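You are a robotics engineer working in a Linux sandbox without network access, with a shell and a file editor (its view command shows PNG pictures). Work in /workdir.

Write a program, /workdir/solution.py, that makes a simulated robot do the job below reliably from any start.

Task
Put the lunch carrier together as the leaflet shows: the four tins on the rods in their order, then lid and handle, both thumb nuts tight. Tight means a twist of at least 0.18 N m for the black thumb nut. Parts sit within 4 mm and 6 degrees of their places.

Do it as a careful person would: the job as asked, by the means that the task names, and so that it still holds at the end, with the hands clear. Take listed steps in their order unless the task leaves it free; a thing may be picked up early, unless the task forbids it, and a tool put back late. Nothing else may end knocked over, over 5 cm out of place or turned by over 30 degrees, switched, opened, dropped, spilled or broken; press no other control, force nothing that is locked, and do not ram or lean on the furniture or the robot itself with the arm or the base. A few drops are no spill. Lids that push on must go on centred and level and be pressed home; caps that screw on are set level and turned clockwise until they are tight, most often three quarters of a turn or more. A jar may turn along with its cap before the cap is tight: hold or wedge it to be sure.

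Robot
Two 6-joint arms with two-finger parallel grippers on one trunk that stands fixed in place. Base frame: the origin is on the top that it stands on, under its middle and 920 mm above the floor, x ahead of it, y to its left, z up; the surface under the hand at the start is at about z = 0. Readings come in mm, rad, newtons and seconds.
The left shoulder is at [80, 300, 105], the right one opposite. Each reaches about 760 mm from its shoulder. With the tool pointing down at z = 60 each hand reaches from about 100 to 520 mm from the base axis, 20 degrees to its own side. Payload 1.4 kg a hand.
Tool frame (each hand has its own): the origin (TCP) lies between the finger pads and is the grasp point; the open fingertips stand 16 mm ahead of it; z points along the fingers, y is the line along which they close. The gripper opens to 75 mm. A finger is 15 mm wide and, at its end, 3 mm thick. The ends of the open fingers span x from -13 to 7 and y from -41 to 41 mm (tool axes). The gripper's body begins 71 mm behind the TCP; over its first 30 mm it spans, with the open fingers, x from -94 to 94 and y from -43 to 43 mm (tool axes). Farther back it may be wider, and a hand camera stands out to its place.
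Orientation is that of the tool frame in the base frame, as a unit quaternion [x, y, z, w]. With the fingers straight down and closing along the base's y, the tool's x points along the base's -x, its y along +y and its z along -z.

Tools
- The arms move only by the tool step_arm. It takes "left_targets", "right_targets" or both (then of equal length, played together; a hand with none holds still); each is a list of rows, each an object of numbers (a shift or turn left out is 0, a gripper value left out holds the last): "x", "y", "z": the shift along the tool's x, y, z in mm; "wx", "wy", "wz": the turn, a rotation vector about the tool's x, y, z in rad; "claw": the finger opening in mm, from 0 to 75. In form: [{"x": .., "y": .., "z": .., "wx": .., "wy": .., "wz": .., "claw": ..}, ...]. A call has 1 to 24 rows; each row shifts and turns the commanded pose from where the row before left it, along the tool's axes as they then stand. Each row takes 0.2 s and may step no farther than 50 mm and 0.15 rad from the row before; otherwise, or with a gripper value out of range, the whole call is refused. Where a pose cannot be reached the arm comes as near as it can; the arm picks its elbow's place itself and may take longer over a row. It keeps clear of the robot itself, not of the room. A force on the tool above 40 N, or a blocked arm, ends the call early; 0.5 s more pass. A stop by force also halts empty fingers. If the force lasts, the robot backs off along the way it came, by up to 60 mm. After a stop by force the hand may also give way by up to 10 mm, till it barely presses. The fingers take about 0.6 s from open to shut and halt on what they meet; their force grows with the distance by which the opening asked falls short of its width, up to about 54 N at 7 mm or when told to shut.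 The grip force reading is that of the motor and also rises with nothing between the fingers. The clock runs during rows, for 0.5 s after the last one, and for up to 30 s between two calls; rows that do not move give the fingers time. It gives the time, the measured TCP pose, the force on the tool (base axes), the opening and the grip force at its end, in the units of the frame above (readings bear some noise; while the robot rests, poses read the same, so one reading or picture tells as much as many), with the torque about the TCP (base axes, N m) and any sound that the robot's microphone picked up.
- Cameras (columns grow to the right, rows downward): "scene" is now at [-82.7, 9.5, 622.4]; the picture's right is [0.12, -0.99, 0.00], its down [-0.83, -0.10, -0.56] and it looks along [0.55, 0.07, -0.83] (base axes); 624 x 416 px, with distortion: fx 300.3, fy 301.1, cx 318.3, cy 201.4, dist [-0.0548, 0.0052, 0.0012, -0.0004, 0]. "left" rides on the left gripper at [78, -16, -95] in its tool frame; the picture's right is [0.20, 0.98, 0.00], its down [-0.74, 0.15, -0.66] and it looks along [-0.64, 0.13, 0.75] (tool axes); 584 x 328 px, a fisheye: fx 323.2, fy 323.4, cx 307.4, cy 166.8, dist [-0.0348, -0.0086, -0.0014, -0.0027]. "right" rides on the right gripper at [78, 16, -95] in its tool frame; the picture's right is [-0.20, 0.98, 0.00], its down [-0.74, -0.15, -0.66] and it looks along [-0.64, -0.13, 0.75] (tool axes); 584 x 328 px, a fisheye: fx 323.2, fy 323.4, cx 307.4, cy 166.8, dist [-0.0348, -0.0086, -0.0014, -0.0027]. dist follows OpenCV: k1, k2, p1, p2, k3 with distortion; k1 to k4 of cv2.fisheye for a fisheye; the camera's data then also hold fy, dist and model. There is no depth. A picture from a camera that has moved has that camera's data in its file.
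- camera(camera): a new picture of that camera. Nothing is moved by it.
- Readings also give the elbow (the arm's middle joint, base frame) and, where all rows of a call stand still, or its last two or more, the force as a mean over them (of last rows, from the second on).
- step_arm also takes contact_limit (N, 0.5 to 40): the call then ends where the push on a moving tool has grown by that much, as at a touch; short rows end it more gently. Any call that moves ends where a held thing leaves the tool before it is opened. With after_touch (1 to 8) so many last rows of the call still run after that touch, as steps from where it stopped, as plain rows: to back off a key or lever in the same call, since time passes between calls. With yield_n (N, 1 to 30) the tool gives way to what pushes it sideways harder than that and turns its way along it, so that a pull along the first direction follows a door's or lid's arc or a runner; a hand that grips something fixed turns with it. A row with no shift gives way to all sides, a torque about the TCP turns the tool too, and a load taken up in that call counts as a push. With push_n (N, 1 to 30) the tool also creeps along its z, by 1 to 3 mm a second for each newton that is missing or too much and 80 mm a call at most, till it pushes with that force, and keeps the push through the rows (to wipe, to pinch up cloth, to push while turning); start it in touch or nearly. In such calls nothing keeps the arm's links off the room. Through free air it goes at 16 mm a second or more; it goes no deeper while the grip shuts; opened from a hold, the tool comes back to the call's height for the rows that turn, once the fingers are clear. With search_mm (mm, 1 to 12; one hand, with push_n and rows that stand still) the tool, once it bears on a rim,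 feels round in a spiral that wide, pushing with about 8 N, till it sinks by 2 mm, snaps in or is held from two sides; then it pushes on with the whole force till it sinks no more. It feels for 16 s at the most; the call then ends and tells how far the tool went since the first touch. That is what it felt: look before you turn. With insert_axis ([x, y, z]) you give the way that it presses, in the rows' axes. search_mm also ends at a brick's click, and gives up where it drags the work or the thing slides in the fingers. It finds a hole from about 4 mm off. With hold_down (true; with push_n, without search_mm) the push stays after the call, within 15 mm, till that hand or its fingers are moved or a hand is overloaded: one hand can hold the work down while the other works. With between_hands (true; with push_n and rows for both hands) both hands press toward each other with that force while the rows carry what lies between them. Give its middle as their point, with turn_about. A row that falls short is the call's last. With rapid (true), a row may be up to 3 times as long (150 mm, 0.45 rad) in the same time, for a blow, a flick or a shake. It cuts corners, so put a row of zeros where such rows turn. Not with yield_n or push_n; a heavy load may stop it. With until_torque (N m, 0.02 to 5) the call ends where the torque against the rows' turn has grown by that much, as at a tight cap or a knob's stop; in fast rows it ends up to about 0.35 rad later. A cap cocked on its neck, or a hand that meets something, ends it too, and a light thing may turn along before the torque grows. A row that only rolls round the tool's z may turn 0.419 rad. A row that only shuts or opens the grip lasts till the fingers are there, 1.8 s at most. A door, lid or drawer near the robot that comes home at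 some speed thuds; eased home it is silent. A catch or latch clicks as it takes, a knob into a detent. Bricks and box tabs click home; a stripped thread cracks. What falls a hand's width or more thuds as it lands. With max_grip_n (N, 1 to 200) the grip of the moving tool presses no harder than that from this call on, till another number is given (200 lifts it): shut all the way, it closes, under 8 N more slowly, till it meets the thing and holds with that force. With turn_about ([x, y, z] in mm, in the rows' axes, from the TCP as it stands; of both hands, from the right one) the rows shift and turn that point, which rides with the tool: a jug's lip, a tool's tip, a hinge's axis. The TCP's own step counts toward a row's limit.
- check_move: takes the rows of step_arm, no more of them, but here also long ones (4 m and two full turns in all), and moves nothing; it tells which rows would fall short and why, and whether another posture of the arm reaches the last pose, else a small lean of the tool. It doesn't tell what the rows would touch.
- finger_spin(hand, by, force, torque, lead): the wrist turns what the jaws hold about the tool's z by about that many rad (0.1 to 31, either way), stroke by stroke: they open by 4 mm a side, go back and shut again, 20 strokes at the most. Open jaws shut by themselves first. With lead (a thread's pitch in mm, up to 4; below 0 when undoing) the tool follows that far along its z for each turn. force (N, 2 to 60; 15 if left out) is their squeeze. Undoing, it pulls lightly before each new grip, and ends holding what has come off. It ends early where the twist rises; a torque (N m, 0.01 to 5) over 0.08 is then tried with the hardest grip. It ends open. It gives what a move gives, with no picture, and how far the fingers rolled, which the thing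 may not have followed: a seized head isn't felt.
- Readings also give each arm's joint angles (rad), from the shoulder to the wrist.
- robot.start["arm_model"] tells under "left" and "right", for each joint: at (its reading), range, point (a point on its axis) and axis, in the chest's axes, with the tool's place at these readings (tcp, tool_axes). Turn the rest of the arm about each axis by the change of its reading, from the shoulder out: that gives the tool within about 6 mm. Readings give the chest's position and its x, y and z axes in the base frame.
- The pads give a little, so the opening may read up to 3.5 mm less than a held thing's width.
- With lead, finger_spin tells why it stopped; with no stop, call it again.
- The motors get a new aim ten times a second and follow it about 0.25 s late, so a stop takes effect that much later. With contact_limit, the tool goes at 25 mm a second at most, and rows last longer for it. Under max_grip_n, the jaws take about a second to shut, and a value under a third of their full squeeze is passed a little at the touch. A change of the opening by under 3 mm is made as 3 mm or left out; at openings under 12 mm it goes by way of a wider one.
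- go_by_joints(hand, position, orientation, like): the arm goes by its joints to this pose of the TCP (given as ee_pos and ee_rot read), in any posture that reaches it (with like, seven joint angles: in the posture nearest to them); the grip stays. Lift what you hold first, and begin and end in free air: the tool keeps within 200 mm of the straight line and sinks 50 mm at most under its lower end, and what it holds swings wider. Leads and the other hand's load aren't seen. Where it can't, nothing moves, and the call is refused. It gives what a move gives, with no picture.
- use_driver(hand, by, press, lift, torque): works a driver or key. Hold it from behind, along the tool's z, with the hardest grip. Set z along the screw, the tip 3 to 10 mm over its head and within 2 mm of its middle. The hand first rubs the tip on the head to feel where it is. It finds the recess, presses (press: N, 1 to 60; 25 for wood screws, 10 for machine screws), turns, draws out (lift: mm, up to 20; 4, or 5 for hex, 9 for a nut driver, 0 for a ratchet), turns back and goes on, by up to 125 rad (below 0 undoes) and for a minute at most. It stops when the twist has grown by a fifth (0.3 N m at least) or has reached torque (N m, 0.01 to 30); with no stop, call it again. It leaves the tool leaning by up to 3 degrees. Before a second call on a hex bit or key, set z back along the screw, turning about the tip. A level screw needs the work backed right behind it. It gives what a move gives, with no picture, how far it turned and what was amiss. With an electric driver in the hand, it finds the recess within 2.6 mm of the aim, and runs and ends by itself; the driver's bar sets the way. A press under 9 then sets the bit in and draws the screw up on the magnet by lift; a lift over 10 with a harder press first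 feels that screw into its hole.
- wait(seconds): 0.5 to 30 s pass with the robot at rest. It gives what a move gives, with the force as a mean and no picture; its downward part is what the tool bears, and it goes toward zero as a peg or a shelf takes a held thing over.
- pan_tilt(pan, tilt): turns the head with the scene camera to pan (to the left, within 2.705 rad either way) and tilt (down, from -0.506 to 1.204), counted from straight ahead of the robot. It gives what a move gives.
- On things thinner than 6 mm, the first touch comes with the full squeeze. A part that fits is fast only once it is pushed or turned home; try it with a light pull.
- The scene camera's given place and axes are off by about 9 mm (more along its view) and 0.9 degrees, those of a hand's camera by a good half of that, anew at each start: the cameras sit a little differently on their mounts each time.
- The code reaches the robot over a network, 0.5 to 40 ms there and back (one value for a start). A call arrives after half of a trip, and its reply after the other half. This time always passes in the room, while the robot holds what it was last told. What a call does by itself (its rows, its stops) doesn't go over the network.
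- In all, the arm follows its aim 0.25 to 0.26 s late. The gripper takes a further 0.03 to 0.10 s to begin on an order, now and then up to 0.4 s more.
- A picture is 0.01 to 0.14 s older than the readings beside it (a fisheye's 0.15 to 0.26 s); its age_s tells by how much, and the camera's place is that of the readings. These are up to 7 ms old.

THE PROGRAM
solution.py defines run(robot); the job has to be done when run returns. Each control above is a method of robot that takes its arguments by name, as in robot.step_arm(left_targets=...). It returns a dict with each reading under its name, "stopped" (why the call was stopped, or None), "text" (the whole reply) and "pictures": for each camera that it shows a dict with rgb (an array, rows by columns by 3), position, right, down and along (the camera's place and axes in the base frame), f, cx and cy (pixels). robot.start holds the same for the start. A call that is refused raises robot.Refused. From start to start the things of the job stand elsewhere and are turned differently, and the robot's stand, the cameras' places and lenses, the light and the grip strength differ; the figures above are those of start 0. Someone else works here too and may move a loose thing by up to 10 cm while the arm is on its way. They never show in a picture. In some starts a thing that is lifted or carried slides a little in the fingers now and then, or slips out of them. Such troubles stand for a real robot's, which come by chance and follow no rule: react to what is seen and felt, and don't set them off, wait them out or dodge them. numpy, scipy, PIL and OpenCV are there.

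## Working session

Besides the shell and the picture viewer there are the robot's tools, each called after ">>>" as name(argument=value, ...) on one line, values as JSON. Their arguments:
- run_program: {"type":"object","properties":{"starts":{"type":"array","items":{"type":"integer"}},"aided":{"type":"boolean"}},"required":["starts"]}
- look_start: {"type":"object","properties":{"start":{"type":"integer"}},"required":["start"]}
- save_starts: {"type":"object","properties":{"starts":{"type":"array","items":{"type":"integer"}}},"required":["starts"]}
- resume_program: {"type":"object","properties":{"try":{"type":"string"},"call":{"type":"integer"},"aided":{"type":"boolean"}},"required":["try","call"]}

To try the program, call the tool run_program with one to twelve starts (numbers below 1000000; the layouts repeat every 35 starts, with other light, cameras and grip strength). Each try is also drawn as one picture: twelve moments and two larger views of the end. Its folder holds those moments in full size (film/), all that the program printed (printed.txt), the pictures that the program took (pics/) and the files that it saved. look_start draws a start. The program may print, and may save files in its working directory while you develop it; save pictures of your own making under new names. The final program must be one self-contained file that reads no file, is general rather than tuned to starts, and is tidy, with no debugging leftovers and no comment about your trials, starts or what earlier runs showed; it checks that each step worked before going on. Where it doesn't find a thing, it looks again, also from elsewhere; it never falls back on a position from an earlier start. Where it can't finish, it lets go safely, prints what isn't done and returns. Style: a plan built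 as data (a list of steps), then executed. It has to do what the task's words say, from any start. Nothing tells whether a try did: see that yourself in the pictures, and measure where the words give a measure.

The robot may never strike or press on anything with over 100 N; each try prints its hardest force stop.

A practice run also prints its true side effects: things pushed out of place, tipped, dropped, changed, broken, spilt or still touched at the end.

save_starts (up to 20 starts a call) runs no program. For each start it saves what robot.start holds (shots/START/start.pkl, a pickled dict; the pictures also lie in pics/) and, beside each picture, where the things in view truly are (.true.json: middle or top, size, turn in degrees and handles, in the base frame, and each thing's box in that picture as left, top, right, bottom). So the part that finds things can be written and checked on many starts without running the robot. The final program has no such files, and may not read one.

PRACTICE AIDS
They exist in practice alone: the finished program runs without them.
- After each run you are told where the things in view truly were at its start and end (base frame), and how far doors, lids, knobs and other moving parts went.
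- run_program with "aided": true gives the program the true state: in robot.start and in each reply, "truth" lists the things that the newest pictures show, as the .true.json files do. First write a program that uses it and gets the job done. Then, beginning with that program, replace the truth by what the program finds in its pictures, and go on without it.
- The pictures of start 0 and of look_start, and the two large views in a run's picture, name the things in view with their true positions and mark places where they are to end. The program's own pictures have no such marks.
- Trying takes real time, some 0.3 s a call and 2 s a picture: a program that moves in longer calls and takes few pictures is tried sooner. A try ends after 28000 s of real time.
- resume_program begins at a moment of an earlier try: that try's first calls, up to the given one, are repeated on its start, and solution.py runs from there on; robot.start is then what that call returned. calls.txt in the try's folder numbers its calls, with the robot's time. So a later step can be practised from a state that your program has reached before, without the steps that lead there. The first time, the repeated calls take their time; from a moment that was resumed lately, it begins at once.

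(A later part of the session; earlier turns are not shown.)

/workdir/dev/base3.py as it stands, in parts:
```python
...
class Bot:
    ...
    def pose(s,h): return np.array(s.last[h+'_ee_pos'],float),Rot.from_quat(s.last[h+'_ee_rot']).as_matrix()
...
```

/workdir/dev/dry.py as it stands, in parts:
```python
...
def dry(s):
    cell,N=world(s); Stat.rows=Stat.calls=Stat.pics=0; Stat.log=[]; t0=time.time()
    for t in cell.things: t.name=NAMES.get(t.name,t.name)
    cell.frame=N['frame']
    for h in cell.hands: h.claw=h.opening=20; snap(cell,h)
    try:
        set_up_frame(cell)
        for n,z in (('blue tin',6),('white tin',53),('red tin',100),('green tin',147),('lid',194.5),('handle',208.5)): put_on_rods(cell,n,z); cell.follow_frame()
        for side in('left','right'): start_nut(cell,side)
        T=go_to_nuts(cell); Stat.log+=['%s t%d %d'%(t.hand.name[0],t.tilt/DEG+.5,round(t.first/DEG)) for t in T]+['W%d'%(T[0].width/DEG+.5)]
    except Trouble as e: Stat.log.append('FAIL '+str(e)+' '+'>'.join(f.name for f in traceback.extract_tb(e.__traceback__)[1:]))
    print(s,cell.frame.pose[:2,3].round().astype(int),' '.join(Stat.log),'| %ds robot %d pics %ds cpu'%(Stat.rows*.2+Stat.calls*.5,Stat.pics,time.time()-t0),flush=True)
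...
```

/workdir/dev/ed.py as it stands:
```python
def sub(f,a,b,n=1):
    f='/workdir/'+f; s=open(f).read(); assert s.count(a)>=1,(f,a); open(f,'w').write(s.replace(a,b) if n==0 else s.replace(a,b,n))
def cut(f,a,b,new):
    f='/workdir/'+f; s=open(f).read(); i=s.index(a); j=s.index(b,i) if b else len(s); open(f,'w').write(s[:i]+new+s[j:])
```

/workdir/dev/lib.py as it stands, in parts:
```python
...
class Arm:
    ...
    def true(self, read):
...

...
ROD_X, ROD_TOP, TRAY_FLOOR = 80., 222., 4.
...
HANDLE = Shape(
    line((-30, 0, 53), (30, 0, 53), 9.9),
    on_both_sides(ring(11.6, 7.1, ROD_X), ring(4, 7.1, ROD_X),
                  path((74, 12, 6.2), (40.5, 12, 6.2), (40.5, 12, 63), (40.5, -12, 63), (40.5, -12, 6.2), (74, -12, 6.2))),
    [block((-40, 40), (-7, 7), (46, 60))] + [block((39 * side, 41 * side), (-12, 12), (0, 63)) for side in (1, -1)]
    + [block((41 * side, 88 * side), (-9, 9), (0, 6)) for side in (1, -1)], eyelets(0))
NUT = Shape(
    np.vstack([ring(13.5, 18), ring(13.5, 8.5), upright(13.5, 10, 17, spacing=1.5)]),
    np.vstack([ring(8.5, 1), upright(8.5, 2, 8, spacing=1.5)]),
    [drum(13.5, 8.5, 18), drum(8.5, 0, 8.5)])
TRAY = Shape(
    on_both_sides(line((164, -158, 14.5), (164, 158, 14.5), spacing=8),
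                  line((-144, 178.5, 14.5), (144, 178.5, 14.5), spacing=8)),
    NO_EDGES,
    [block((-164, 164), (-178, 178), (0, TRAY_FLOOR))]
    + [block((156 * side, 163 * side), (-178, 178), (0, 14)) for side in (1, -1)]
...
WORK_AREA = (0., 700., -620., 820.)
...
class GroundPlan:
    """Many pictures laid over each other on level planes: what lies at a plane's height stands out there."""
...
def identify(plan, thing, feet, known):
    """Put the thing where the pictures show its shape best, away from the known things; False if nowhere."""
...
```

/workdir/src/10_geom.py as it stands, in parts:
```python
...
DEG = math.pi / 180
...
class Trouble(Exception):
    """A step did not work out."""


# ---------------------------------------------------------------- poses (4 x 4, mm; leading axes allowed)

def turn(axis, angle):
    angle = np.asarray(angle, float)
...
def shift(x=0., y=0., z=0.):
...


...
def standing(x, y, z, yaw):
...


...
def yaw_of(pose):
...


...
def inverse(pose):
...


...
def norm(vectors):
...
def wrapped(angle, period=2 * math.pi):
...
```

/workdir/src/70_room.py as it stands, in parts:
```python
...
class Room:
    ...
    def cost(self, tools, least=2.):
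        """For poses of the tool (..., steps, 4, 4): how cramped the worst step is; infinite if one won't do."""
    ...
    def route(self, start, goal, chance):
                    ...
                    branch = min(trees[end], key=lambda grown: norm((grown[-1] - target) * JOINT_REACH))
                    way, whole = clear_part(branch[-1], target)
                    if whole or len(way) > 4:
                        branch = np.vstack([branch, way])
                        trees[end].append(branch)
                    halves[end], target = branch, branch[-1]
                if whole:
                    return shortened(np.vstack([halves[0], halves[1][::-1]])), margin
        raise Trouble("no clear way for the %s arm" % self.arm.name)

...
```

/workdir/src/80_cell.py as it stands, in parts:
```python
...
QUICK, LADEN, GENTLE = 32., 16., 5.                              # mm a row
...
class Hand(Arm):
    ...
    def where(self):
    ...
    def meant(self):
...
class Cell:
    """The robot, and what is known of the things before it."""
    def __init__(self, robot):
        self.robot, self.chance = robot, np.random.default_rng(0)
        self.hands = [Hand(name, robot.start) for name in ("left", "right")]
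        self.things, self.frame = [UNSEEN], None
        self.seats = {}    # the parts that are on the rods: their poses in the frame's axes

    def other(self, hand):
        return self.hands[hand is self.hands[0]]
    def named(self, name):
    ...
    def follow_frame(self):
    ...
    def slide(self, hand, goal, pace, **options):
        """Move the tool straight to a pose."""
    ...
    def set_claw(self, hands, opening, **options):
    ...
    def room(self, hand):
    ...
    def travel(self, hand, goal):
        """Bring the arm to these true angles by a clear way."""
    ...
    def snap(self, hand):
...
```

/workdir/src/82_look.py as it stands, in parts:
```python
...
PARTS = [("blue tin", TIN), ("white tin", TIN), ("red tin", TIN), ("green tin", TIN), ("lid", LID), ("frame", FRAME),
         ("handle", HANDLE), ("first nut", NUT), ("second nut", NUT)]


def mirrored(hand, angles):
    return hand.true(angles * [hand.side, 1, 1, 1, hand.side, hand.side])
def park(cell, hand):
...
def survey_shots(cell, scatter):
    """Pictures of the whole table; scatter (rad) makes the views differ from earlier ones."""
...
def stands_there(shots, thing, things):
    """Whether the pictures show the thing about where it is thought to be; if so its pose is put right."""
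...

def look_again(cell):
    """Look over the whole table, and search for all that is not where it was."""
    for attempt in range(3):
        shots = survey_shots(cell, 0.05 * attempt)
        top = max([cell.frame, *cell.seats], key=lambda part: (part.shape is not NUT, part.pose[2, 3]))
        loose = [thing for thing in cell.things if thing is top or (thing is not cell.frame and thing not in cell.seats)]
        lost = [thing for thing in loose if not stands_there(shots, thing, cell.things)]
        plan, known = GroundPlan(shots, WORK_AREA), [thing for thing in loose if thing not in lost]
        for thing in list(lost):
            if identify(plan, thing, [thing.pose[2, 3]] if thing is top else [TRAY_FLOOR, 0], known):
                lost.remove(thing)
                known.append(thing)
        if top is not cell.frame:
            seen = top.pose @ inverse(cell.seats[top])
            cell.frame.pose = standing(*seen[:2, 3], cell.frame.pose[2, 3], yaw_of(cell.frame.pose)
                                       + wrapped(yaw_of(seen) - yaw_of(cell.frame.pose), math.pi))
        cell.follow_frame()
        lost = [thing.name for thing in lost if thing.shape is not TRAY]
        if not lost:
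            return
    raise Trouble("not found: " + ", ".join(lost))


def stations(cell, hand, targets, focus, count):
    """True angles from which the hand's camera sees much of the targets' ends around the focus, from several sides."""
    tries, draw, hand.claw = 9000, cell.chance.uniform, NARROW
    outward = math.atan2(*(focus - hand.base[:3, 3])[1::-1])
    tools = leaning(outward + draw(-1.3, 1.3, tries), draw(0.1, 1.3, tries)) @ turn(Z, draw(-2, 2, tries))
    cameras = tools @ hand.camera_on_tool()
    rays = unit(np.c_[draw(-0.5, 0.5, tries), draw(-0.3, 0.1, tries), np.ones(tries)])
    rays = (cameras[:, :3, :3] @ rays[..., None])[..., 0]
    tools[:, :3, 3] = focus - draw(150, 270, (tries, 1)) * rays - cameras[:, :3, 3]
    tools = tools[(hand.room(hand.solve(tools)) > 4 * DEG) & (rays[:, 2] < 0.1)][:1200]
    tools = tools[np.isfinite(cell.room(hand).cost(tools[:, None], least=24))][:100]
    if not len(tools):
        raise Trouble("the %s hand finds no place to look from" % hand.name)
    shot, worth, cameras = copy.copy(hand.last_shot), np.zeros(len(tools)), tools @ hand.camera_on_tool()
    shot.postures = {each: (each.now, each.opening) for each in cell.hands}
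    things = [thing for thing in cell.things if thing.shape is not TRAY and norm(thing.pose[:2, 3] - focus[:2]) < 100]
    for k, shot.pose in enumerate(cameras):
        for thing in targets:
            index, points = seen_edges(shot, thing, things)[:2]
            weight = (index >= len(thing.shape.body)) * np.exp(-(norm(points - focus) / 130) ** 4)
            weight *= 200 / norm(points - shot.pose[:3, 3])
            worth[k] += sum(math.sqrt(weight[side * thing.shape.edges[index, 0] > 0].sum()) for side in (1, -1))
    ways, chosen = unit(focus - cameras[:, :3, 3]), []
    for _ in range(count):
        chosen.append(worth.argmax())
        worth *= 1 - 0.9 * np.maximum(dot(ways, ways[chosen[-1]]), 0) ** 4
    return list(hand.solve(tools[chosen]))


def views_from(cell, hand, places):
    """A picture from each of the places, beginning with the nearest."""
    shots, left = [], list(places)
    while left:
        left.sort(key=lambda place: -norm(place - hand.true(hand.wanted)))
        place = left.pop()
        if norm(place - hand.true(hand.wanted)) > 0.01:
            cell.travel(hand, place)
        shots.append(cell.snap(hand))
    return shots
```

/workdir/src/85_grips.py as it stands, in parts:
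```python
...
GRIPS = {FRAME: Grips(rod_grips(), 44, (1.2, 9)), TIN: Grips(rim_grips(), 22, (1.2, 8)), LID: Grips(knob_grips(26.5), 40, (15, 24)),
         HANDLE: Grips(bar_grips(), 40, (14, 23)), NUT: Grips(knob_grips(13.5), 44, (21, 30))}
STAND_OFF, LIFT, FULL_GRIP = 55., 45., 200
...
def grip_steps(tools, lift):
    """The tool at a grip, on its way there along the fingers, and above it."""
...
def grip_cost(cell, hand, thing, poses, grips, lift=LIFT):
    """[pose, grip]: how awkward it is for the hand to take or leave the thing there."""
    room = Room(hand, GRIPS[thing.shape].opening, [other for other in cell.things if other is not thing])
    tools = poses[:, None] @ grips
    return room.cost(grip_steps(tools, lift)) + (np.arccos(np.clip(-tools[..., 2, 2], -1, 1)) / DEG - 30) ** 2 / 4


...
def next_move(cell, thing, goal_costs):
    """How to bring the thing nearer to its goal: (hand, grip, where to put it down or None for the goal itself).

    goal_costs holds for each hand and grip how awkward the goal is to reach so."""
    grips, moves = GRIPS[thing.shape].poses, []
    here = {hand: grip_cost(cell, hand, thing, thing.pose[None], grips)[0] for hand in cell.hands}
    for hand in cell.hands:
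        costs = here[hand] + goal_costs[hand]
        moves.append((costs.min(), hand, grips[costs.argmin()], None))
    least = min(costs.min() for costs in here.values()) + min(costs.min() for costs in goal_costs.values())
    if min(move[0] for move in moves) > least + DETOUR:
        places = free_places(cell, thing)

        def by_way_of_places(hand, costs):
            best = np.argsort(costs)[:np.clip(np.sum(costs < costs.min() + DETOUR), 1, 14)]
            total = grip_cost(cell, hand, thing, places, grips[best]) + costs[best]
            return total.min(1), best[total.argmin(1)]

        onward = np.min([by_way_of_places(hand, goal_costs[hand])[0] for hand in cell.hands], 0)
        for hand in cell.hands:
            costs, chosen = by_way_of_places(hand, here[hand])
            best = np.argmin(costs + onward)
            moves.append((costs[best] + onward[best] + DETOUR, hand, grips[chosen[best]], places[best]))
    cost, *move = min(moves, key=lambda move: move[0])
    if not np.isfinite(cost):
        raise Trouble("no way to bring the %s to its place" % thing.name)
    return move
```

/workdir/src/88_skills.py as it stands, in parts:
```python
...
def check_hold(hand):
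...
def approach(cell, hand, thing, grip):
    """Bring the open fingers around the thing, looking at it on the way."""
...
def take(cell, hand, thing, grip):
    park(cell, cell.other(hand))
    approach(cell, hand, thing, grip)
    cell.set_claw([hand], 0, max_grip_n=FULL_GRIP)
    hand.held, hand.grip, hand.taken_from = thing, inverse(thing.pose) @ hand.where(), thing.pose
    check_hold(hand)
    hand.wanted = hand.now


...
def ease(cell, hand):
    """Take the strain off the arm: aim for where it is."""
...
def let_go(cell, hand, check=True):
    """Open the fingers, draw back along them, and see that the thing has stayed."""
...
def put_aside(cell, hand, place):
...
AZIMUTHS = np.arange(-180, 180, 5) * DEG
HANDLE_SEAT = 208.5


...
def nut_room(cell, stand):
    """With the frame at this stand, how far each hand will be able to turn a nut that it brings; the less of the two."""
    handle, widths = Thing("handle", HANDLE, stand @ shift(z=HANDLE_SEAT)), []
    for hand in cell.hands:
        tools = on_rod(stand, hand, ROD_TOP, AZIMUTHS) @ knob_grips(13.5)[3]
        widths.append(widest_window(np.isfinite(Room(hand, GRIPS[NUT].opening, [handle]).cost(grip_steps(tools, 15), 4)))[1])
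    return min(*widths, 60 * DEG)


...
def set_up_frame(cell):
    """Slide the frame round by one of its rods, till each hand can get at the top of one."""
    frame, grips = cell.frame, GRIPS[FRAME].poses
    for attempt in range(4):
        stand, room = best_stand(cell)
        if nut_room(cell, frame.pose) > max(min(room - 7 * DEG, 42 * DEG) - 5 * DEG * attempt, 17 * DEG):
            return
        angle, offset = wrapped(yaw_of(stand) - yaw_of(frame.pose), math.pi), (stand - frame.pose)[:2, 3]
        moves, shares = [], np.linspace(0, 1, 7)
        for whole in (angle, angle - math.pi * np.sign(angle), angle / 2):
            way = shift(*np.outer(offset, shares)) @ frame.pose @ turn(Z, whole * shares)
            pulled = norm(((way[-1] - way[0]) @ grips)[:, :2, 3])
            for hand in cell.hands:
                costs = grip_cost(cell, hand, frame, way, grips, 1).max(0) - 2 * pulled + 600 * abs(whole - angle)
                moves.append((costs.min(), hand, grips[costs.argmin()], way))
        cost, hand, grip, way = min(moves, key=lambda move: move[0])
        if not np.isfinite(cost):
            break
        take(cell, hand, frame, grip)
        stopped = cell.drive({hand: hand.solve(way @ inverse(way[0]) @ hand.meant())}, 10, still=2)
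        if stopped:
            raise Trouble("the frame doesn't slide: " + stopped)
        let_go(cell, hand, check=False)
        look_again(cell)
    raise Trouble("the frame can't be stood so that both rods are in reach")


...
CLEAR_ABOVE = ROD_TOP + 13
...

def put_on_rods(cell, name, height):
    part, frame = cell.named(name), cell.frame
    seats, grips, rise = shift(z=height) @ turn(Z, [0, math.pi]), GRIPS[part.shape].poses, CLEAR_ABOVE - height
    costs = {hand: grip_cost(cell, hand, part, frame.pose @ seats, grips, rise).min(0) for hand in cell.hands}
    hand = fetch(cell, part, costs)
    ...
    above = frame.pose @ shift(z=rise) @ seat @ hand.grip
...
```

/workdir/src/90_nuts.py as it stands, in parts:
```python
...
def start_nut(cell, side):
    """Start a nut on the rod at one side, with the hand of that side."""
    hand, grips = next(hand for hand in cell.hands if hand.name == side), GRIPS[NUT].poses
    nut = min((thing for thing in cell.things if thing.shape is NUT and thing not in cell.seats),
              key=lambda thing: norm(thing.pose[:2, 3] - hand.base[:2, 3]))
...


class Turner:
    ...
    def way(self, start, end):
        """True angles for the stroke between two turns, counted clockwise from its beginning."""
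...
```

```bash
cd /workdir; PYTHONPATH=dev python3 - <<'E'
from ed import *
sub('src/10_geom.py','''    """A step did not work out."""
''','''    """A step did not work out."""


class NoWay(Trouble):
    """An arm has no clear way to where it should go."""
''')
sub('src/70_room.py','raise Trouble("no clear way','raise NoWay("no clear way')
cut('src/82_look.py','def views_from',None,'''def views_from(cell, hand, places):
    """A picture from each of the places, beginning with the nearest; those that can't be reached are struck out."""
    shots, left = [], list(range(len(places)))
    while left:
        left.sort(key=lambda k: -norm(places[k] - hand.true(hand.wanted)))
        k = left.pop()
        try:
            if norm(places[k] - hand.true(hand.wanted)) > 0.01:
                cell.travel(hand, places[k])
        except NoWay:
            places[k] = hand.true(hand.wanted)
        shots.append(cell.snap(hand))
    return shots
''')
sub('src/82_look.py','''beginning with the nearest; those that can't be reached are struck out."""''','''the nearest first; one that can't be reached gives way to the hand's own."""''')
cut('src/82_look.py','def look_again','def stations','''def look_again(cell):
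    """Look over the whole table, and search for all that is not where it was."""
    for attempt in range(3):
        shots = survey_shots(cell, 0.05 * attempt)
        top = max([cell.frame, *cell.seats], key=lambda part: (part.shape is not NUT, part.pose[2, 3]))
        loose = [thing for thing in cell.things if thing is top or (thing is not cell.frame and thing not in cell.seats)]
        lost = [thing for thing in loose if not stands_there(shots, thing, cell.things)]
        plan, known = GroundPlan(shots, WORK_AREA), [thing for thing in loose if thing not in lost]
        for thing in list(lost):
            if identify(plan, thing, [thing.pose[2, 3]] if thing is top else [TRAY_FLOOR, 0], known):
                lost.remove(thing)
                known.append(thing)
        if top is not cell.frame:
            seen = top.pose @ inverse(cell.seats[top])
            cell.frame.pose = standing(*seen[:2, 3], cell.frame.pose[2, 3], yaw_of(cell.frame.pose)
                                       + wrapped(yaw_of(seen) - yaw_of(cell.frame.pose), math.pi))
        cell.follow_frame()
        lost = [thing.name for thing in lost if thing.shape is not TRAY and not has_slid_down(cell, shots, thing)]
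        if not lost:
            return
    raise Trouble("not found: " + ", ".join(lost))


def has_slid_down(cell, shots, part):
    """Whether a part that has left the fingers over the rods has come to its seat by itself."""
    if part.name not in SEAT_HEIGHTS or list(SEAT_HEIGHTS).index(part.name) != len(cell.seats):
        return False
    before, seat = part.pose, shift(z=SEAT_HEIGHTS[part.name])
    part.pose = cell.frame.pose @ seat
    if stands_there(shots, part, cell.things):
        cell.seats[part] = seat
    else:
        part.pose = before
    return part in cell.seats


''')
sub('src/82_look.py','''         ("handle", HANDLE), ("first nut", NUT), ("second nut", NUT)]
''','''         ("handle", HANDLE), ("first nut", NUT), ("second nut", NUT)]
# The leaflet's order from the bottom up, and how high above the frame's foot each part comes to sit.
SEAT_HEIGHTS = {"blue tin": 6., "white tin": 53., "red tin": 100., "green tin": 147., "lid": 194.5, "handle": 208.5}
''')
sub('src/88_skills.py','HANDLE_SEAT = 208.5\n','')
sub('src/88_skills.py','z=HANDLE_SEAT','z=SEAT_HEIGHTS["handle"]')
sub('src/88_skills.py','''def put_on_rods(cell, name, height):
    part, frame = cell.named(name), cell.frame
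''','''def put_on_rods(cell, name):
    part, frame, height = cell.named(name), cell.frame, SEAT_HEIGHTS[name]
    if part in cell.seats:
        return
''')
sub('src/88_skills.py','''        if not np.isfinite(cost):
            break
        take(cell, hand, frame, grip)''','''        if not np.isfinite(cost):
            break
        take(cell, hand, frame, grip)''')
sub('src/85_grips.py','''    return room.cost(grip_steps(tools, lift)) + (np.arccos(np.clip(-tools[..., 2, 2], -1, 1)) / DEG - 30) ** 2 / 4
''','''    tilt, reach = np.arccos(np.clip(-tools[..., 2, 2], -1, 1)) / DEG, norm((tools - hand.base)[..., :2, 3])
    return room.cost(grip_steps(tools, lift)) + (tilt - 30) ** 2 / 4 + np.maximum(reach - 460, 0) ** 2 / 4
''')
sub('src/85_grips.py','''    here = {hand: grip_cost(cell, hand, thing, thing.pose[None], grips)[0] for hand in cell.hands}
''','''    here = {hand: grip_cost(cell, hand, thing, thing.pose[None], grips)[0] for hand in cell.hands}
    for hand, tool in cell.failed_grips:
        here[hand] += 500 * np.exp(-norm((thing.pose @ grips - tool)[:, :3, 3]) / 300 - norm((thing.pose @ grips - tool)[:, :3, 2]))
''')
sub('src/80_cell.py','''their poses in the frame's axes
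''','''their poses in the frame's axes
        self.last_grip, self.failed_grips = None, []    # (hand, pose of the tool)
''')
sub('src/88_skills.py','''    park(cell, cell.other(hand))
    approach(cell, hand, thing, grip)''','''    park(cell, cell.other(hand))
    cell.last_grip = hand, thing.pose @ grip
    approach(cell, hand, thing, grip)''')
sub('src/90_nuts.py','''    hand, grips = next(hand for hand in cell.hands if hand.name == side), GRIPS[NUT].poses
''','''    hand, grips = next(hand for hand in cell.hands if hand.name == side), GRIPS[NUT].poses
''')
open('/workdir/src/95_plan.py','w').write('''

# ---------------------------------------------------------------- the job

def draw_back(cell, hand):
    """Take an empty hand out from whatever may stand around its fingers."""
    if hand.where()[2, 3] > 290:
        return
    ease(cell, hand)
    cell.set_claw([hand], max(hand.claw, hand.opening + 14))
    for back in (STAND_OFF, STAND_OFF / 2):
        goal = hand.meant() @ shift(z=-back)
        if np.isfinite(cell.room(hand).cost(goal[None], least=0)):
            cell.slide(hand, goal, 8)
            return


def put_back(cell, hand):
    """Return the held thing to where it was taken from."""
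    thing = hand.held
    hand.wanted = hand.now
    if thing is cell.frame or thing in cell.seats:
        return let_go(cell, hand, check=False)
    over_rods = norm((thing.pose - cell.frame.pose)[:2, 3]) < (ROD_X + 20 if thing.shape is NUT else 30)
    rise_by = CLEAR_ABOVE - thing.pose[2, 3] if over_rods else LIFT + hand.taken_from[2, 3] - thing.pose[2, 3]
    if rise_by > 0:
        cell.slide(hand, shift(z=rise_by) @ hand.meant(), GENTLE)
    check_hold(hand)
    put_aside(cell, hand, hand.taken_from)


def clear_hands(cell):
    """Empty both hands and take them out of the way."""
    for hand in sorted(cell.hands, key=lambda hand: hand.held is not None):
        try:
            if hand.held:
                put_back(cell, hand)
        except Trouble as trouble:
            print("While putting back:", trouble)
            if hand.held:
                raise
        draw_back(cell, hand)
        park(cell, hand)


def regroup(cell):
    """After a step has failed: free the hands, and find out how things stand."""
    if cell.last_grip:
        cell.failed_grips.append(cell.last_grip)
    clear_hands(cell)
    if cell.frame:
        look_again(cell)


PLAN = ([("find the parts", survey), ("stand the frame within reach of both hands", set_up_frame)]
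        + [("put the %s on the rods" % name, put_on_rods, name) for name in SEAT_HEIGHTS]
        + [("start the %s nut" % side, start_nut, side) for side in ("left", "right")]
        + [("tighten both nuts", tighten_nuts), ("take the hands clear", clear_hands)])
TRIES = 4


def carry_out(cell, what, skill, *details):
    """Do one step of the plan, with a few tries; returns whether it worked."""
    for attempt in range(TRIES):
        try:
            if attempt:
                regroup(cell)
            cell.last_grip = None
            skill(cell, *details)
            print("Done:", what)
            return True
        except (Trouble, cell.robot.Refused) as trouble:
            print("Could not %s: %s" % (what, trouble))
    return False


def run(robot):
    cell = Cell(robot)
    for number, step in enumerate(PLAN):
        if not carry_out(cell, *step):
            carry_out(cell, "let go and take the hands clear", clear_hands)
            print("Not done:", "; ".join(what for what, *_ in PLAN[number:]))
            return
''')
open('/workdir/src/90_nuts.py','a').write('''

def tighten_nuts(cell):
    pass
''')
sub('dev/dry.py',"put_on_rods(cell,n,z)","put_on_rods(cell,n)")
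E
python3 dev/build.py; export OMP_NUM_THREADS=1; (python3 dev/dry.py 9 & python3 dev/dry.py 18; wait)
```

```text
9 [370 137] fr:l bl:l wh:r aside wh:l re:l [m17 8s put_on_rods] gr:l [m17 11s put_on_rods] li:r aside li:l ha:r aside ha:l nu:l w50 nu:r w50 l t65 3 r t85 95 W75 | 936s robot 132 pics 110s cpu
18 [295  42] bl:l [m11 6s views_from] [m11 7s views_from] [m11 9s park] wh:r [m6 15s views_from] [m11 10s views_from] [m11 9s views_from] [m11 6s park] re:l [m17 9s put_on_rods] gr:l [m11 6s views_from] li:r ha:r [m11 6s views_from] nu:l w50 nu:r w50 l t55 -12 r t85 90 W80 | 855s robot 118 pics 192s cpu
```

>>> run_program(starts=[1,2,4,8,9,11,14,18], aided=true)

```text
start 1: the program ran to its end; ended at 3236 s after 1513 calls; force stops 0; side effects: none; picture: runs/023_start1/film.png
truly, at the start (base frame, mm): lunch carrier frame middle [359.0, 202.0, 111.0], turned -85.0 degrees; blue bean tin middle [523.0, 622.0, 30.0], turned -73.0 degrees; white rice tin middle [268.0, -139.0, 30.0], turned -92.0 degrees; red stew tin middle [315.0, 563.0, 30.0], turned -76.0 degrees; green salad tin middle [454.0, 467.0, 30.0], turned -74.0 degrees; lunch carrier lid middle [448.0, -138.0, 20.0], turned -87.0 degrees; carrying handle middle [432.0, 27.0, 36.0], turned 0.0 degrees; black thumb nut middle [292.0, 39.0, 13.0], turned 90.0 degrees; black thumb nut middle [242.0, -20.0, 13.0], turned 90.0 degrees; carrier parts tray middle [368.0, -79.0, 7.0], turned -90.0 degrees; food tin tray middle [437.0, 530.0, 7.0], turned -74.0 degrees; leaflet middle [731.0, -48.0, 133.0], turned -105.0 degrees
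truly, at the end (base frame, mm): lunch carrier frame middle [360.0, 194.0, 111.0], turned -96.0 degrees; blue bean tin middle [360.0, 193.0, 32.0], turned -96.0 degrees; white rice tin middle [360.0, 194.0, 79.0], turned -95.0 degrees; red stew tin middle [360.0, 194.0, 126.0], turned -96.0 degrees; green salad tin middle [360.0, 193.0, 173.0], turned -96.0 degrees; lunch carrier lid middle [361.0, 193.0, 210.0], turned -96.0 degrees; carrying handle middle [361.0, 195.0, 240.0], turned -96.0 degrees; black thumb nut middle [368.0, 273.0, 227.0], turned -127.0 degrees; black thumb nut middle [352.0, 114.0, 227.0], turned 63.0 degrees; food tin tray middle [437.0, 530.0, 7.0], turned -74.0 degrees; red tape gun middle [294.0, -751.0, 29.0], turned 10.0 degrees
truly, parts that move: brown carton left top flap turns from 90 (shut) to 0 (open) degrees: 0 at the start, 0 to 0 on the way, 0 at the end; brown carton left wall turns from 90 (shut) to 0 (open) degrees: 2 at the start, 2 to 2 on the way, 2 at the end
] | r a-0.7 Tz-0.10 o24.2 F[-5 -3 -1] m[-2.5  3.8  1.7]
  T  [('andle', [361.0, 195.0, 240.0], -96.0, 0), ('b nut', [368.0, 273.0, 227.0], -127.0, 0), ('b nut', [352.0, 114.0, 227.0], 63.0, 0)]
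== checkpoint 1504 let go t=3211 real=4053
Done: tighten both nuts
== checkpoint 1504 tighten both nuts t=3211 real=4053
Done: take the hands clear
== checkpoint 1513 take the hands clear t=3236 real=4074

start 2: the program ran to its end; ended at 1484 s after 719 calls; force stops 0; side effects: none; picture: runs/023_start2/film.png
truly, at the start (base frame, mm): lunch carrier frame middle [397.0, 87.0, 111.0], turned -90.0 degrees; blue bean tin middle [445.0, 516.0, 30.0], turned -75.0 degrees; white rice tin middle [247.0, -270.0, 30.0], turned -101.0 degrees; red stew tin middle [235.0, 465.0, 30.0], turned -78.0 degrees; green salad tin middle [371.0, 364.0, 30.0], turned -76.0 degrees; lunch carrier lid middle [425.0, -296.0, 20.0], turned -95.0 degrees; carrying handle middle [434.0, -131.0, 36.0], turned -8.0 degrees; black thumb nut middle [297.0, -97.0, 13.0], turned 82.0 degrees; black thumb nut middle [239.0, -148.0, 13.0], turned 82.0 degrees; carrier parts tray middle [354.0, -225.0, 7.0], turned -98.0 degrees; food tin tray middle [355.0, 428.0, 7.0], turned -76.0 degrees; leaflet middle [710.0, -154.0, 133.0], turned -90.0 degrees
truly, at the end (base frame, mm): lunch carrier frame middle [405.0, 92.0, 111.0], turned -102.0 degrees; blue bean tin middle [405.0, 92.0, 32.0], turned -101.0 degrees; white rice tin middle [405.0, 91.0, 79.0], turned -101.0 degrees; red stew tin middle [404.0, 92.0, 126.0], turned -101.0 degrees; green salad tin middle [404.0, 93.0, 173.0], turned -102.0 degrees; lunch carrier lid middle [405.0, 92.0, 210.0], turned 78.0 degrees; carrying handle middle [404.0, 90.0, 240.0], turned 78.0 degrees; black thumb nut middle [421.0, 170.0, 228.0], turned -136.0 degrees; black thumb nut middle [389.0, 13.0, 228.0],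 turned 112.0 degrees; food tin tray middle [355.0, 428.0, 7.0], turned -76.0 degrees; carrier parts tray middle [354.0, -225.0, 7.0], turned -98.0 degrees
 -2.1] | r a-0.9 Tz-0.08 o25.4 F[-5  2  0] m[-2.5  1.2 -0.2]
  T  [('andle', [405.0, 91.0, 240.0], 78.0, 0), ('b nut', [421.0, 170.0, 228.0], -136.0, 0), ('b nut', [389.0, 13.0, 228.0], 112.0, 0)]
== checkpoint 709 let go t=1446 real=1924
Done: tighten both nuts
== checkpoint 709 tighten both nuts t=1446 real=1924
Done: take the hands clear
== checkpoint 719 take the hands clear t=1484 real=1971

start 4: the program ran to its end; ended at 2609 s after 1290 calls; force stops 0; side effects: lc right is still touched; picture: runs/023_start4/film.png
truly, at the start (base frame, mm): lunch carrier frame middle [422.0, 159.0, 111.0], turned -3.0 degrees; blue bean tin middle [498.0, 534.0, 30.0], turned -77.0 degrees; white rice tin middle [221.0, -191.0, 30.0], turned -103.0 degrees; red stew tin middle [286.0, 490.0, 30.0], turned -80.0 degrees; green salad tin middle [418.0, 385.0, 30.0], turned -78.0 degrees; lunch carrier lid middle [398.0, -223.0, 20.0], turned -97.0 degrees; carrying handle middle [412.0, -58.0, 36.0], turned -10.0 degrees; black thumb nut middle [277.0, -20.0, 13.0], turned 80.0 degrees; black thumb nut middle [217.0, -68.0, 13.0], turned 80.0 degrees; food tin tray middle [405.0, 448.0, 7.0], turned -78.0 degrees; carrier parts tray middle [330.0, -150.0, 7.0], turned -100.0 degrees; leaflet middle [673.0, -239.0, 133.0], turned -90.0 degrees
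truly, at the end (base frame, mm): lunch carrier frame middle [353.0, 115.0, 111.0], turned -61.0 degrees; blue bean tin middle [352.0, 115.0, 32.0], turned -61.0 degrees; white rice tin middle [353.0, 115.0, 79.0], turned 119.0 degrees; red stew tin middle [353.0, 115.0, 126.0], turned 119.0 degrees; green salad tin middle [353.0, 116.0, 173.0], turned -61.0 degrees; lunch carrier lid middle [354.0, 116.0, 210.0], turned -61.0 degrees; carrying handle middle [353.0, 116.0, 240.0], turned 119.0 degrees; black thumb nut middle [314.0, 185.0, 228.0], turned 77.0 degrees; black thumb nut middle [215.0, -72.0, 13.0], turned -52.0 degrees; carrier parts tray middle [330.0, -149.0, 7.0], turned -100.0 degrees; food tin tray middle [405.0, 448.0, 7.0], turned -78.0 degrees
8) moved [-0.  -0.2  0. ] [ 0.3  1.8 -0.4] sup 0.72 0.09 
   fit#153 [1288] second nut (223.5 -67.9 3.5 yaw 1.06 tilt 0.56) moved [-0.1 -0.4 -0. ] [-0.1  0.8 -0.3] sup 0.75 0.13 
Could not start the right nut: the hand met something on its way to the second nut
Could not start the right nut: row 1 steps farther than a row can; nothing moved
== checkpoint 1289 start the right nut t=2609 real=3073

start 8: the program ran to its end; ended at 3312 s after 1495 calls; force stops 0; side effects: none; picture: runs/023_start8/film.png
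truly, at the start (base frame, mm): lunch carrier frame middle [358.0, 242.0, 111.0], turned 141.0 degrees; blue bean tin middle [410.0, 611.0, 30.0], turned -109.0 degrees; white rice tin middle [230.0, -121.0, 30.0], turned -92.0 degrees; red stew tin middle [207.0, 685.0, 30.0], turned -112.0 degrees; green salad tin middle [264.0, 526.0, 30.0], turned -110.0 degrees; lunch carrier lid middle [410.0, -118.0, 20.0], turned -86.0 degrees; carrying handle middle [392.0, 47.0, 36.0], turned 1.0 degrees; black thumb nut middle [252.0, 57.0, 13.0], turned 91.0 degrees; black thumb nut middle [203.0, -2.0, 13.0], turned 91.0 degrees; carrier parts tray middle [329.0, -59.0, 7.0], turned -89.0 degrees; leaflet middle [651.0, -118.0, 133.0], turned -97.0 degrees; food tin tray middle [286.0, 587.0, 7.0], turned -110.0 degrees; red tape gun middle [244.0, -701.0, 29.0], turned 10.0 degrees
truly, at the end (base frame, mm): lunch carrier frame middle [329.0, 215.0, 111.0], turned 111.0 degrees; blue bean tin middle [410.0, 611.0, 30.0], turned -109.0 degrees; white rice tin middle [230.0, -121.0, 30.0], turned -92.0 degrees; red stew tin middle [207.0, 685.0, 30.0], turned -112.0 degrees; green salad tin middle [264.0, 526.0, 30.0], turned -110.0 degrees; lunch carrier lid middle [410.0, -118.0, 20.0], turned -86.0 degrees; carrying handle middle [392.0, 47.0, 36.0], turned 1.0 degrees; black thumb nut middle [252.0, 57.0, 13.0], turned 91.0 degrees; black thumb nut middle [203.0, -2.0, 13.0], turned 91.0 degrees; food tin tray middle [286.0, 587.0, 7.0], turned -110.0 degrees; red tape gun middle [244.0, -701.0, 29.0], turned 10.0 degrees
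truly, parts that move: brown carton left wall turns from 90 (shut) to 0 (open) degrees: 2 at the start, 2 to 2 on the way, 2 at the end; brown carton left top flap turns from 90 (shut) to 0 (open) degrees: 0 at the start, 0 to 0 on the way, 0 at the end; brown carton left bottom flap turns from 90 (shut) to 0 (open) degrees: 0 at the start, 0 to 0 on the way, 0 at the end; brown carton front top flap turns from 90 (shut) to 0 (open) degrees: 0 at the start, 0 to 0 on the way, 0 at the end
y (317.2 -57.9 -1.1 yaw 91.20 tilt 0.00) moved [ 0.   0.  -0.1] [ 0.4 -0.4  0.1] sup 0.91 0.00 
   fit#240 [1495] tray (270.6 588.6 -1.8 yaw 70.20 tilt 0.00) moved [ 0. -0. -0.] [-0.1 -0.4  0.1] sup 0.88 0.00 
Could not stand the frame within reach of both hands: the frame can't be stood so that both rods are in reach
== checkpoint 1495 stand the frame within reach of both hands t=3312 real=3166

start 9: the program ran to its end; ended at 2208 s after 1035 calls; force stops 0; side effects: none; picture: runs/023_start9/film.png
truly, at the start (base frame, mm): lunch carrier frame middle [395.0, 152.0, 111.0], turned -110.0 degrees; blue bean tin middle [463.0, 508.0, 30.0], turned -88.0 degrees; white rice tin middle [263.0, -211.0, 30.0], turned -95.0 degrees; red stew tin middle [247.0, 507.0, 30.0], turned -92.0 degrees; green salad tin middle [356.0, 378.0, 30.0], turned -90.0 degrees; lunch carrier lid middle [443.0, -217.0, 20.0], turned -89.0 degrees; carrying handle middle [434.0, -52.0, 36.0], turned -2.0 degrees; black thumb nut middle [294.0, -34.0, 13.0], turned 88.0 degrees; black thumb nut middle [242.0, -90.0, 13.0], turned 88.0 degrees; food tin tray middle [355.0, 443.0, 7.0], turned -90.0 degrees; carrier parts tray middle [365.0, -154.0, 7.0], turned -92.0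 degrees; leaflet middle [688.0, -169.0, 133.0], turned -87.0 degrees
truly, at the end (base frame, mm): lunch carrier frame middle [405.0, 144.0, 111.0], turned -110.0 degrees; blue bean tin middle [404.0, 145.0, 32.0], turned -110.0 degrees; white rice tin middle [404.0, 144.0, 79.0], turned 69.0 degrees; red stew tin middle [404.0, 144.0, 126.0], turned 70.0 degrees; green salad tin middle [404.0, 143.0, 173.0], turned -111.0 degrees; lunch carrier lid middle [404.0, 144.0, 210.0], turned 69.0 degrees; carrying handle middle [405.0, 143.0, 240.0], turned -111.0 degrees; black thumb nut middle [433.0, 219.0, 226.0], turned 131.0 degrees; black thumb nut middle [377.0, 69.0, 226.0], turned 102.0 degrees; food tin tray middle [355.0, 443.0, 7.0], turned -90.0 degrees; red tape gun middle [294.0, -801.0, 29.0], turned 10.0 degrees
4.2] | r a-0.6 Tz-0.02 o25.2 F[2 8 2] m[-1.9  0.8 -1.5]
  T  [('andle', [404.0, 143.0, 240.0], -110.0, 0), ('b nut', [433.0, 219.0, 226.0], 131.0, 0), ('b nut', [377.0, 69.0, 226.0], 102.0, 0)]
== checkpoint 1026 let go t=2182 real=2993
Done: tighten both nuts
== checkpoint 1026 tighten both nuts t=2182 real=2993
Done: take the hands clear
== checkpoint 1035 take the hands clear t=2208 real=3016

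start 11: the program ran to its end; ended at 2240 s after 1129 calls; force stops 2, the hardest at 59 N; side effects: lc nut1 is still touched; picture: runs/023_start11/film.png
truly, at the start (base frame, mm): lunch carrier frame middle [396.0, 92.0, 111.0], turned -92.0 degrees; blue bean tin middle [519.0, 479.0, 30.0], turned -81.0 degrees; white rice tin middle [235.0, -253.0, 30.0], turned -95.0 degrees; red stew tin middle [304.0, 451.0, 30.0], turned -85.0 degrees; green salad tin middle [428.0, 336.0, 30.0], turned -83.0 degrees; lunch carrier lid middle [415.0, -258.0, 20.0], turned -89.0 degrees; carrying handle middle [406.0, -93.0, 36.0], turned -2.0 degrees; black thumb nut middle [266.0, -75.0, 13.0], turned 88.0 degrees; black thumb nut middle [214.0, -132.0, 13.0], turned 88.0 degrees; food tin tray middle [420.0, 401.0, 7.0], turned -83.0 degrees; carrier parts tray middle [337.0, -196.0, 7.0], turned -92.0 degrees; leaflet middle [673.0, -115.0, 133.0], turned -90.0 degrees
truly, at the end (base frame, mm): lunch carrier frame middle [396.0, 91.0, 111.0], turned -92.0 degrees; blue bean tin middle [396.0, 91.0, 32.0], turned -92.0 degrees; white rice tin middle [396.0, 91.0, 79.0], turned -92.0 degrees; red stew tin middle [397.0, 92.0, 126.0], turned -92.0 degrees; green salad tin middle [396.0, 93.0, 173.0], turned -92.0 degrees; lunch carrier lid middle [396.0, 93.0, 210.0], turned -92.0 degrees; carrying handle middle [396.0, 92.0, 240.0], turned -92.0 degrees; black thumb nut middle [399.0, 171.0, 228.0], turned 55.0 degrees; black thumb nut middle [394.0, 12.0, 245.0], turned 10.0 degrees; carrier parts tray middle [338.0, -196.0, 7.0], turned -92.0 degrees; leaflet middle [673.0, -115.0, 133.0], turned -90.0 degrees; food tin tray middle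 [420.0, 401.0, 7.0], turned -83.0 degrees
9 N']
   fit#109 [1129] second nut (394.5 13.1 237.0 yaw 69.66 tilt 0.58) moved [-0.  -0.6 -0. ] [0.8 0.5 0.1] sup 0.40 0.62 [ 0.1 -0.8 13.1]
   fit#109 [1129] frame (395.7 93.0 2.0 yaw 88.56 tilt 0.00) moved [-0.   0.   0.2] [0.3 0.6 0.1] sup 0.40 0.53 
Could not start the right nut: the second nut and the rods are not where they should be
== checkpoint 1129 start the right nut t=2240 real=2884

start 14: the program ran to its end; ended at 1730 s after 817 calls; force stops 11, the hardest at 46 N; side effects: lc nut0 is still touched; lc salad is still touched; lc lid is still touched; lc handle is still touched; picture: runs/023_start14/film.png
truly, at the start (base frame, mm): lunch carrier frame middle [354.0, 83.0, 111.0], turned -94.0 degrees; blue bean tin middle [492.0, 456.0, 30.0], turned -98.0 degrees; white rice tin middle [260.0, -273.0, 30.0], turned -103.0 degrees; red stew tin middle [279.0, 490.0, 30.0], turned -101.0 degrees; green salad tin middle [365.0, 345.0, 30.0], turned -99.0 degrees; lunch carrier lid middle [437.0, -306.0, 20.0], turned -98.0 degrees; carrying handle middle [453.0, -141.0, 36.0], turned -11.0 degrees; black thumb nut middle [317.0, -103.0, 13.0], turned 79.0 degrees; black thumb nut middle [258.0, -151.0, 13.0], turned 79.0 degrees; carrier parts tray middle [370.0, -233.0, 7.0], turned -101.0 degrees; food tin tray middle [375.0, 409.0, 7.0], turned -99.0 degrees; leaflet middle [756.0, -180.0, 133.0], turned -88.0 degrees
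truly, at the end (base frame, mm): lunch carrier frame middle [236.0, -7.0, 63.0], turned 84.0 degrees; blue bean tin middle [158.0, 1.0, 64.0], turned 84.0 degrees; white rice tin middle [205.0, -3.0, 63.0], turned 84.0 degrees; red stew tin middle [252.0, -8.0, 62.0], turned -97.0 degrees; green salad tin middle [299.0, -13.0, 62.0], turned 83.0 degrees; lunch carrier lid middle [337.0, -17.0, 61.0], turned 81.0 degrees; carrying handle middle [367.0, -22.0, 57.0], turned -99.0 degrees; black thumb nut middle [344.0, -99.0, 55.0], turned 83.0 degrees; black thumb nut middle [257.0, -152.0, 13.0], turned 80.0 degrees; carrier parts tray middle [369.0, -234.0, 7.0], turned -100.0 degrees; leaflet middle [756.0, -180.0, 133.0], turned -88.0 degrees
d one']
   [817] ['stops so far: 11, the hardest at 46 N', 'stopped in row 15 (left hand): the force on the tool passed its limit at 43 N (the readings are from after the stop); the commanded pose is now the measured one']
While putting back: the first nut doesn't come to stand
Could not start the left nut: the first nut doesn't come to stand
== checkpoint 817 start the left nut t=1730 real=2606

start 18: the program ran to its end; ended at 1630 s after 743 calls; force stops 0; side effects: none; picture: runs/023_start18/film.png
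truly, at the start (base frame, mm): lunch carrier frame middle [295.0, 42.0, 111.0], turned 90.0 degrees; blue bean tin middle [465.0, 474.0, 30.0], turned -76.0 degrees; white rice tin middle [269.0, -318.0, 30.0], turned -93.0 degrees; red stew tin middle [254.0, 427.0, 30.0], turned -80.0 degrees; green salad tin middle [387.0, 324.0, 30.0], turned -78.0 degrees; lunch carrier lid middle [449.0, -318.0, 20.0], turned -87.0 degrees; carrying handle middle [434.0, -153.0, 36.0], turned 0.0 degrees; black thumb nut middle [294.0, -140.0, 13.0], turned 90.0 degrees; black thumb nut middle [244.0, -198.0, 13.0], turned 90.0 degrees; carrier parts tray middle [369.0, -258.0, 7.0], turned -90.0 degrees; food tin tray middle [373.0, 387.0, 7.0], turned -78.0 degrees; leaflet middle [737.0, -227.0, 133.0], turned -96.0 degrees
truly, at the end (base frame, mm): lunch carrier frame middle [301.0, 23.0, 111.0], turned 66.0 degrees; blue bean tin middle [301.0, 24.0, 32.0], turned -114.0 degrees; white rice tin middle [301.0, 23.0, 79.0], turned 66.0 degrees; red stew tin middle [301.0, 22.0, 126.0], turned 65.0 degrees; green salad tin middle [301.0, 23.0, 173.0], turned -115.0 degrees; lunch carrier lid middle [301.0, 23.0, 210.0], turned -114.0 degrees; carrying handle middle [301.0, 23.0, 240.0], turned 66.0 degrees; black thumb nut middle [334.0, 96.0, 225.0], turned 133.0 degrees; black thumb nut middle [268.0, -50.0, 225.0], turned 70.0 degrees; food tin tray middle [373.0, 387.0, 7.0], turned -78.0 degrees; carrier parts tray middle [369.0, -258.0, 7.0], turned -90.0 degrees
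 1  4 -2] m[0. 0. 0.]
== checkpoint 732 tight t=1600 real=2599
  T  [('andle', [301.0, 23.0, 240.0], 66.0, 0), ('b nut', [334.0, 96.0, 225.0], 133.0, 0), ('b nut', [268.0, -50.0, 225.0], 70.0, 0)]
== checkpoint 734 let go t=1601 real=2602
Done: tighten both nuts
== checkpoint 734 tighten both nuts t=1601 real=2602
Done: take the hands clear
== checkpoint 743 take the hands clear t=1630 real=2630
```

```bash
cd /workdir; awk 'NR%6==1' /tmp/mem.log; for s in 1 2 4 8 9 11 14 18; do echo "## $s"; grep -E '^(Could|Done|While|Trace|[A-Za-z]*Error)|stopped' runs/023_start$s/printed.txt | grep -v '^Done' | cut -c1-170 | head -14; done
```

```text
bash: line 192: setsid: command not found
## 1
   [346] ['stopped in row 7 (right hand): the held thing left the tool; the commanded pose is now the measured one']
Could not put the lid on the rods: the fingers don't hold the lid
Could not put the lid on the rods: the lid is not where it was
Could not put the handle on the rods: no clear way for the left arm
Could not start the left nut: the first nut and the rods are not where they should be
Could not start the right nut: the right arm can't reach there
Could not start the right nut: the right arm can't reach there
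Could not start the right nut: the right arm can't reach there
## 2
## 4
   [315] ['stopped in row 6 (left hand): the held thing left the tool; the commanded pose is now the measured one']
Could not put the white tin on the rods: the fingers don't hold the white tin
Could not start the left nut: the first nut and the rods are not where they should be
Could not start the right nut: the second nut and the rods are not where they should be
Could not start the right nut: the second nut doesn't take the thread
Could not start the right nut: the hand met something on its way to the second nut
Could not start the right nut: row 1 steps farther than a row can; nothing moved
## 8
Could not stand the frame within reach of both hands: the frame can't be stood so that both rods are in reach
Could not stand the frame within reach of both hands: the frame can't be stood so that both rods are in reach
Could not stand the frame within reach of both hands: the frame can't be stood so that both rods are in reach
Could not stand the frame within reach of both hands: the frame can't be stood so that both rods are in reach
## 9
Could not start the left nut: the first nut and the rods are not where they should be
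Could not start the left nut: the first nut and the rods are not where they should be
## 11
Could not start the right nut: the second nut and the rods are not where they should be
Could not start the right nut: the second nut and the rods are not where they should be
Could not start the right nut: the second nut and the rods are not where they should be
   [992] ['stops so far: 1, the hardest at 43 N', 'stopped in row 3 (right hand): the force on the tool passed its limit at 43 N (the readings are from after the stop); t
   [993] ['stops so far: 2, the hardest at 59 N', 'stopped in row 4 (right hand): the force on the tool passed its limit at 59 N (the readings are from after the stop); t
Could not start the right nut: the second nut and the rods are not where they should be
## 14
Could not put the handle on the rods: the handle and the rods are not where they should be
While putting back: the handle is not where it was put
Could not start the left nut: the first nut and the rods are not where they should be
   [803] ['stops so far: 1, the hardest at 44 N', 'stopped in row 3 (left hand): the force on the tool passed its limit at 44 N (the readings are from after the stop); th
While putting back: the left arm stopped on its way: stopped in row 3 (left hand): the force on the tool passed its limit at 44 N (the readings are from after the stop); 
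Could not start the left nut: the left arm stopped on its way: stopped in row 3 (left hand): the force on the tool passed its limit at 44 N (the readings are from after t
   [806] ['stops so far: 2, the hardest at 44 N', 'stopped in row 6 (left hand): the force on the tool passed its limit at 42 N (the readings are from after the stop); th
   [807] ['stops so far: 3, the hardest at 44 N', 'stopped in row 15 (left hand): the force on the tool passed its limit at 42 N (the readings are from after the stop); t
   [808] ['stops so far: 4, the hardest at 44 N', 'stopped in row 17 (left hand): the force on the tool passed its limit at 44 N (the readings are from after the stop); t
   [809] ['stops so far: 5, the hardest at 44 N', 'stopped in row 17 (left hand): the force on the tool passed its limit at 42 N (the readings are from after the stop); t
   [810] ['stops so far: 6, the hardest at 44 N', 'stopped in row 16 (left hand): the force on the tool passed its limit at 41 N (the readings are from after the stop); t
While putting back: the first nut doesn't come to stand
Could not start the left nut: the first nut doesn't come to stand
   [813] ['stops so far: 7, the hardest at 44 N', 'stopped in row 2 (left hand): the force on the tool passed its limit at 42 N (the readings are from after the stop); th
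## 18
   [732] ['stopped in row 7 (left hand): the held thing left the tool; the commanded pose is now the measured one']
   s15 1365 stopped in row 7 (left hand): the held thing left the tool; the commanded pose is now the measured one [732] l a10.0 Tz-0.03 o0.0 F[0 0 0] m[0. 0. 0.] | r a8.
```

```bash
cd /workdir; sed -n '/nuts on/,$p' runs/023_start18/printed.txt | grep -v '^ *$' | grep -v checkpoint | cut -c1-190 | tr -s ' ' | awk 'NR<14 || NR>30' | head -80
```

```text
 T [('andle', [293.0, 43.0, 240.0], 91.0, 0), ('b nut', [290.0, 123.0, 228.0], 44.0, 0), ('b nut', [295.0, -37.0, 228.0], 13.0, 0)]
 fit#65 [631] first nut (279.6 117.7 220.4 yaw -0.00 tilt 0.09) moved [-0. -0.1 -0. ] [ 2. -0.3 -1. ] sup 0.41 0.37 
 fit#66 [634] first nut (279.7 117.9 219.9 yaw 0.01 tilt 0.20) moved [ 0. -0.1 0. ] [ 0. 0.2 -0.2] sup 0.49 0.37 
 fit#67 [639] second nut (281.8 -43.8 220.1 yaw 0.00 tilt 0.06) moved [-0.1 0. 0. ] [-1.7 -1.8 -0.6] sup 0.56 0.30 
 fit#68 [642] second nut (282.3 -42.8 220.2 yaw -0.01 tilt 0.16) moved [-0.1 0.1 -0. ] [0.5 1. 0.4] sup 0.51 0.30 
turners [('left', 55, -7, 90), ('right', 75, 100, 90)] grip 200 limit 0.9
 s0 90 [649] l a90.6 Tz0.07 o25.4 F[-4 -4 -1] m[ 0.7 -1.2 -0.7] | r a90.2 Tz0.12 o25.9 F[ 4 -4 -5] m[-0.7 -0.7 -1.5]
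 T [('andle', [293.0, 42.0, 240.0], 90.0, 0), ('b nut', [292.0, 122.0, 228.0], -49.0, 0), ('b nut', [293.0, -38.0, 228.0], -78.0, 0)]
 s1 180 [655] l a89.9 Tz0.07 o25.4 F[-3 -3 0] m[ 2.1 -0.1 -1.2] | r a90.6 Tz0.01 o25.9 F[ 1 -1 -2] m[-0.6 -1.6 -0.6]
 s2 270 [660] l a89.5 Tz0.13 o25.2 F[-2 -3 0] m[ 2.2 0.3 -0.7] | r a90.5 Tz0.08 o25.9 F[ 3 -4 -4] m[-0.1 -1.2 0.1]
 s3 360 [665] l a89.7 Tz0.09 o25.2 F[-2 -3 -1] m[ 1.9 1.1 -0.5] | r a90.7 Tz0.07 o25.9 F[ 3 -4 -3] m[-0.8 -1.2 0.1]
 s4 450 [670] l a89.8 Tz0.11 o25.2 F[-1 -3 0] m[ 3. 1.3 -0.2] | r a90.6 Tz0.12 o25.9 F[ 3 -4 -2] m[-1. -1.9 -0.1]
 T [('andle', [291.0, 39.0, 240.0], 87.0, 0), ('b nut', [295.0, 119.0, 227.0], -51.0, 0), ('b nut', [288.0, -41.0, 227.0], -80.0, 0)]
 T [('andle', [287.0, 25.0, 240.0], 76.0, 0), ('b nut', [305.0, 103.0, 225.0], 130.0, 0), ('b nut', [266.0, -52.0, 225.0], 77.0, 0)]
 [732] ['stopped in row 7 (left hand): the held thing left the tool; the commanded pose is now the measured one']
 s15 1365 stopped in row 7 (left hand): the held thing left the tool; the commanded pose is now the measured one [732] l a10.0 Tz-0.03 o0.0 F[0 0 0] m[0. 0. 0.] | r a8.3 Tz0.08 o24.7 F[ 1 
 T [('andle', [301.0, 23.0, 240.0], 66.0, 0), ('b nut', [334.0, 96.0, 225.0], 133.0, 0), ('b nut', [268.0, -50.0, 225.0], 70.0, 0)]
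Done: tighten both nuts
Done: take the hands clear
```

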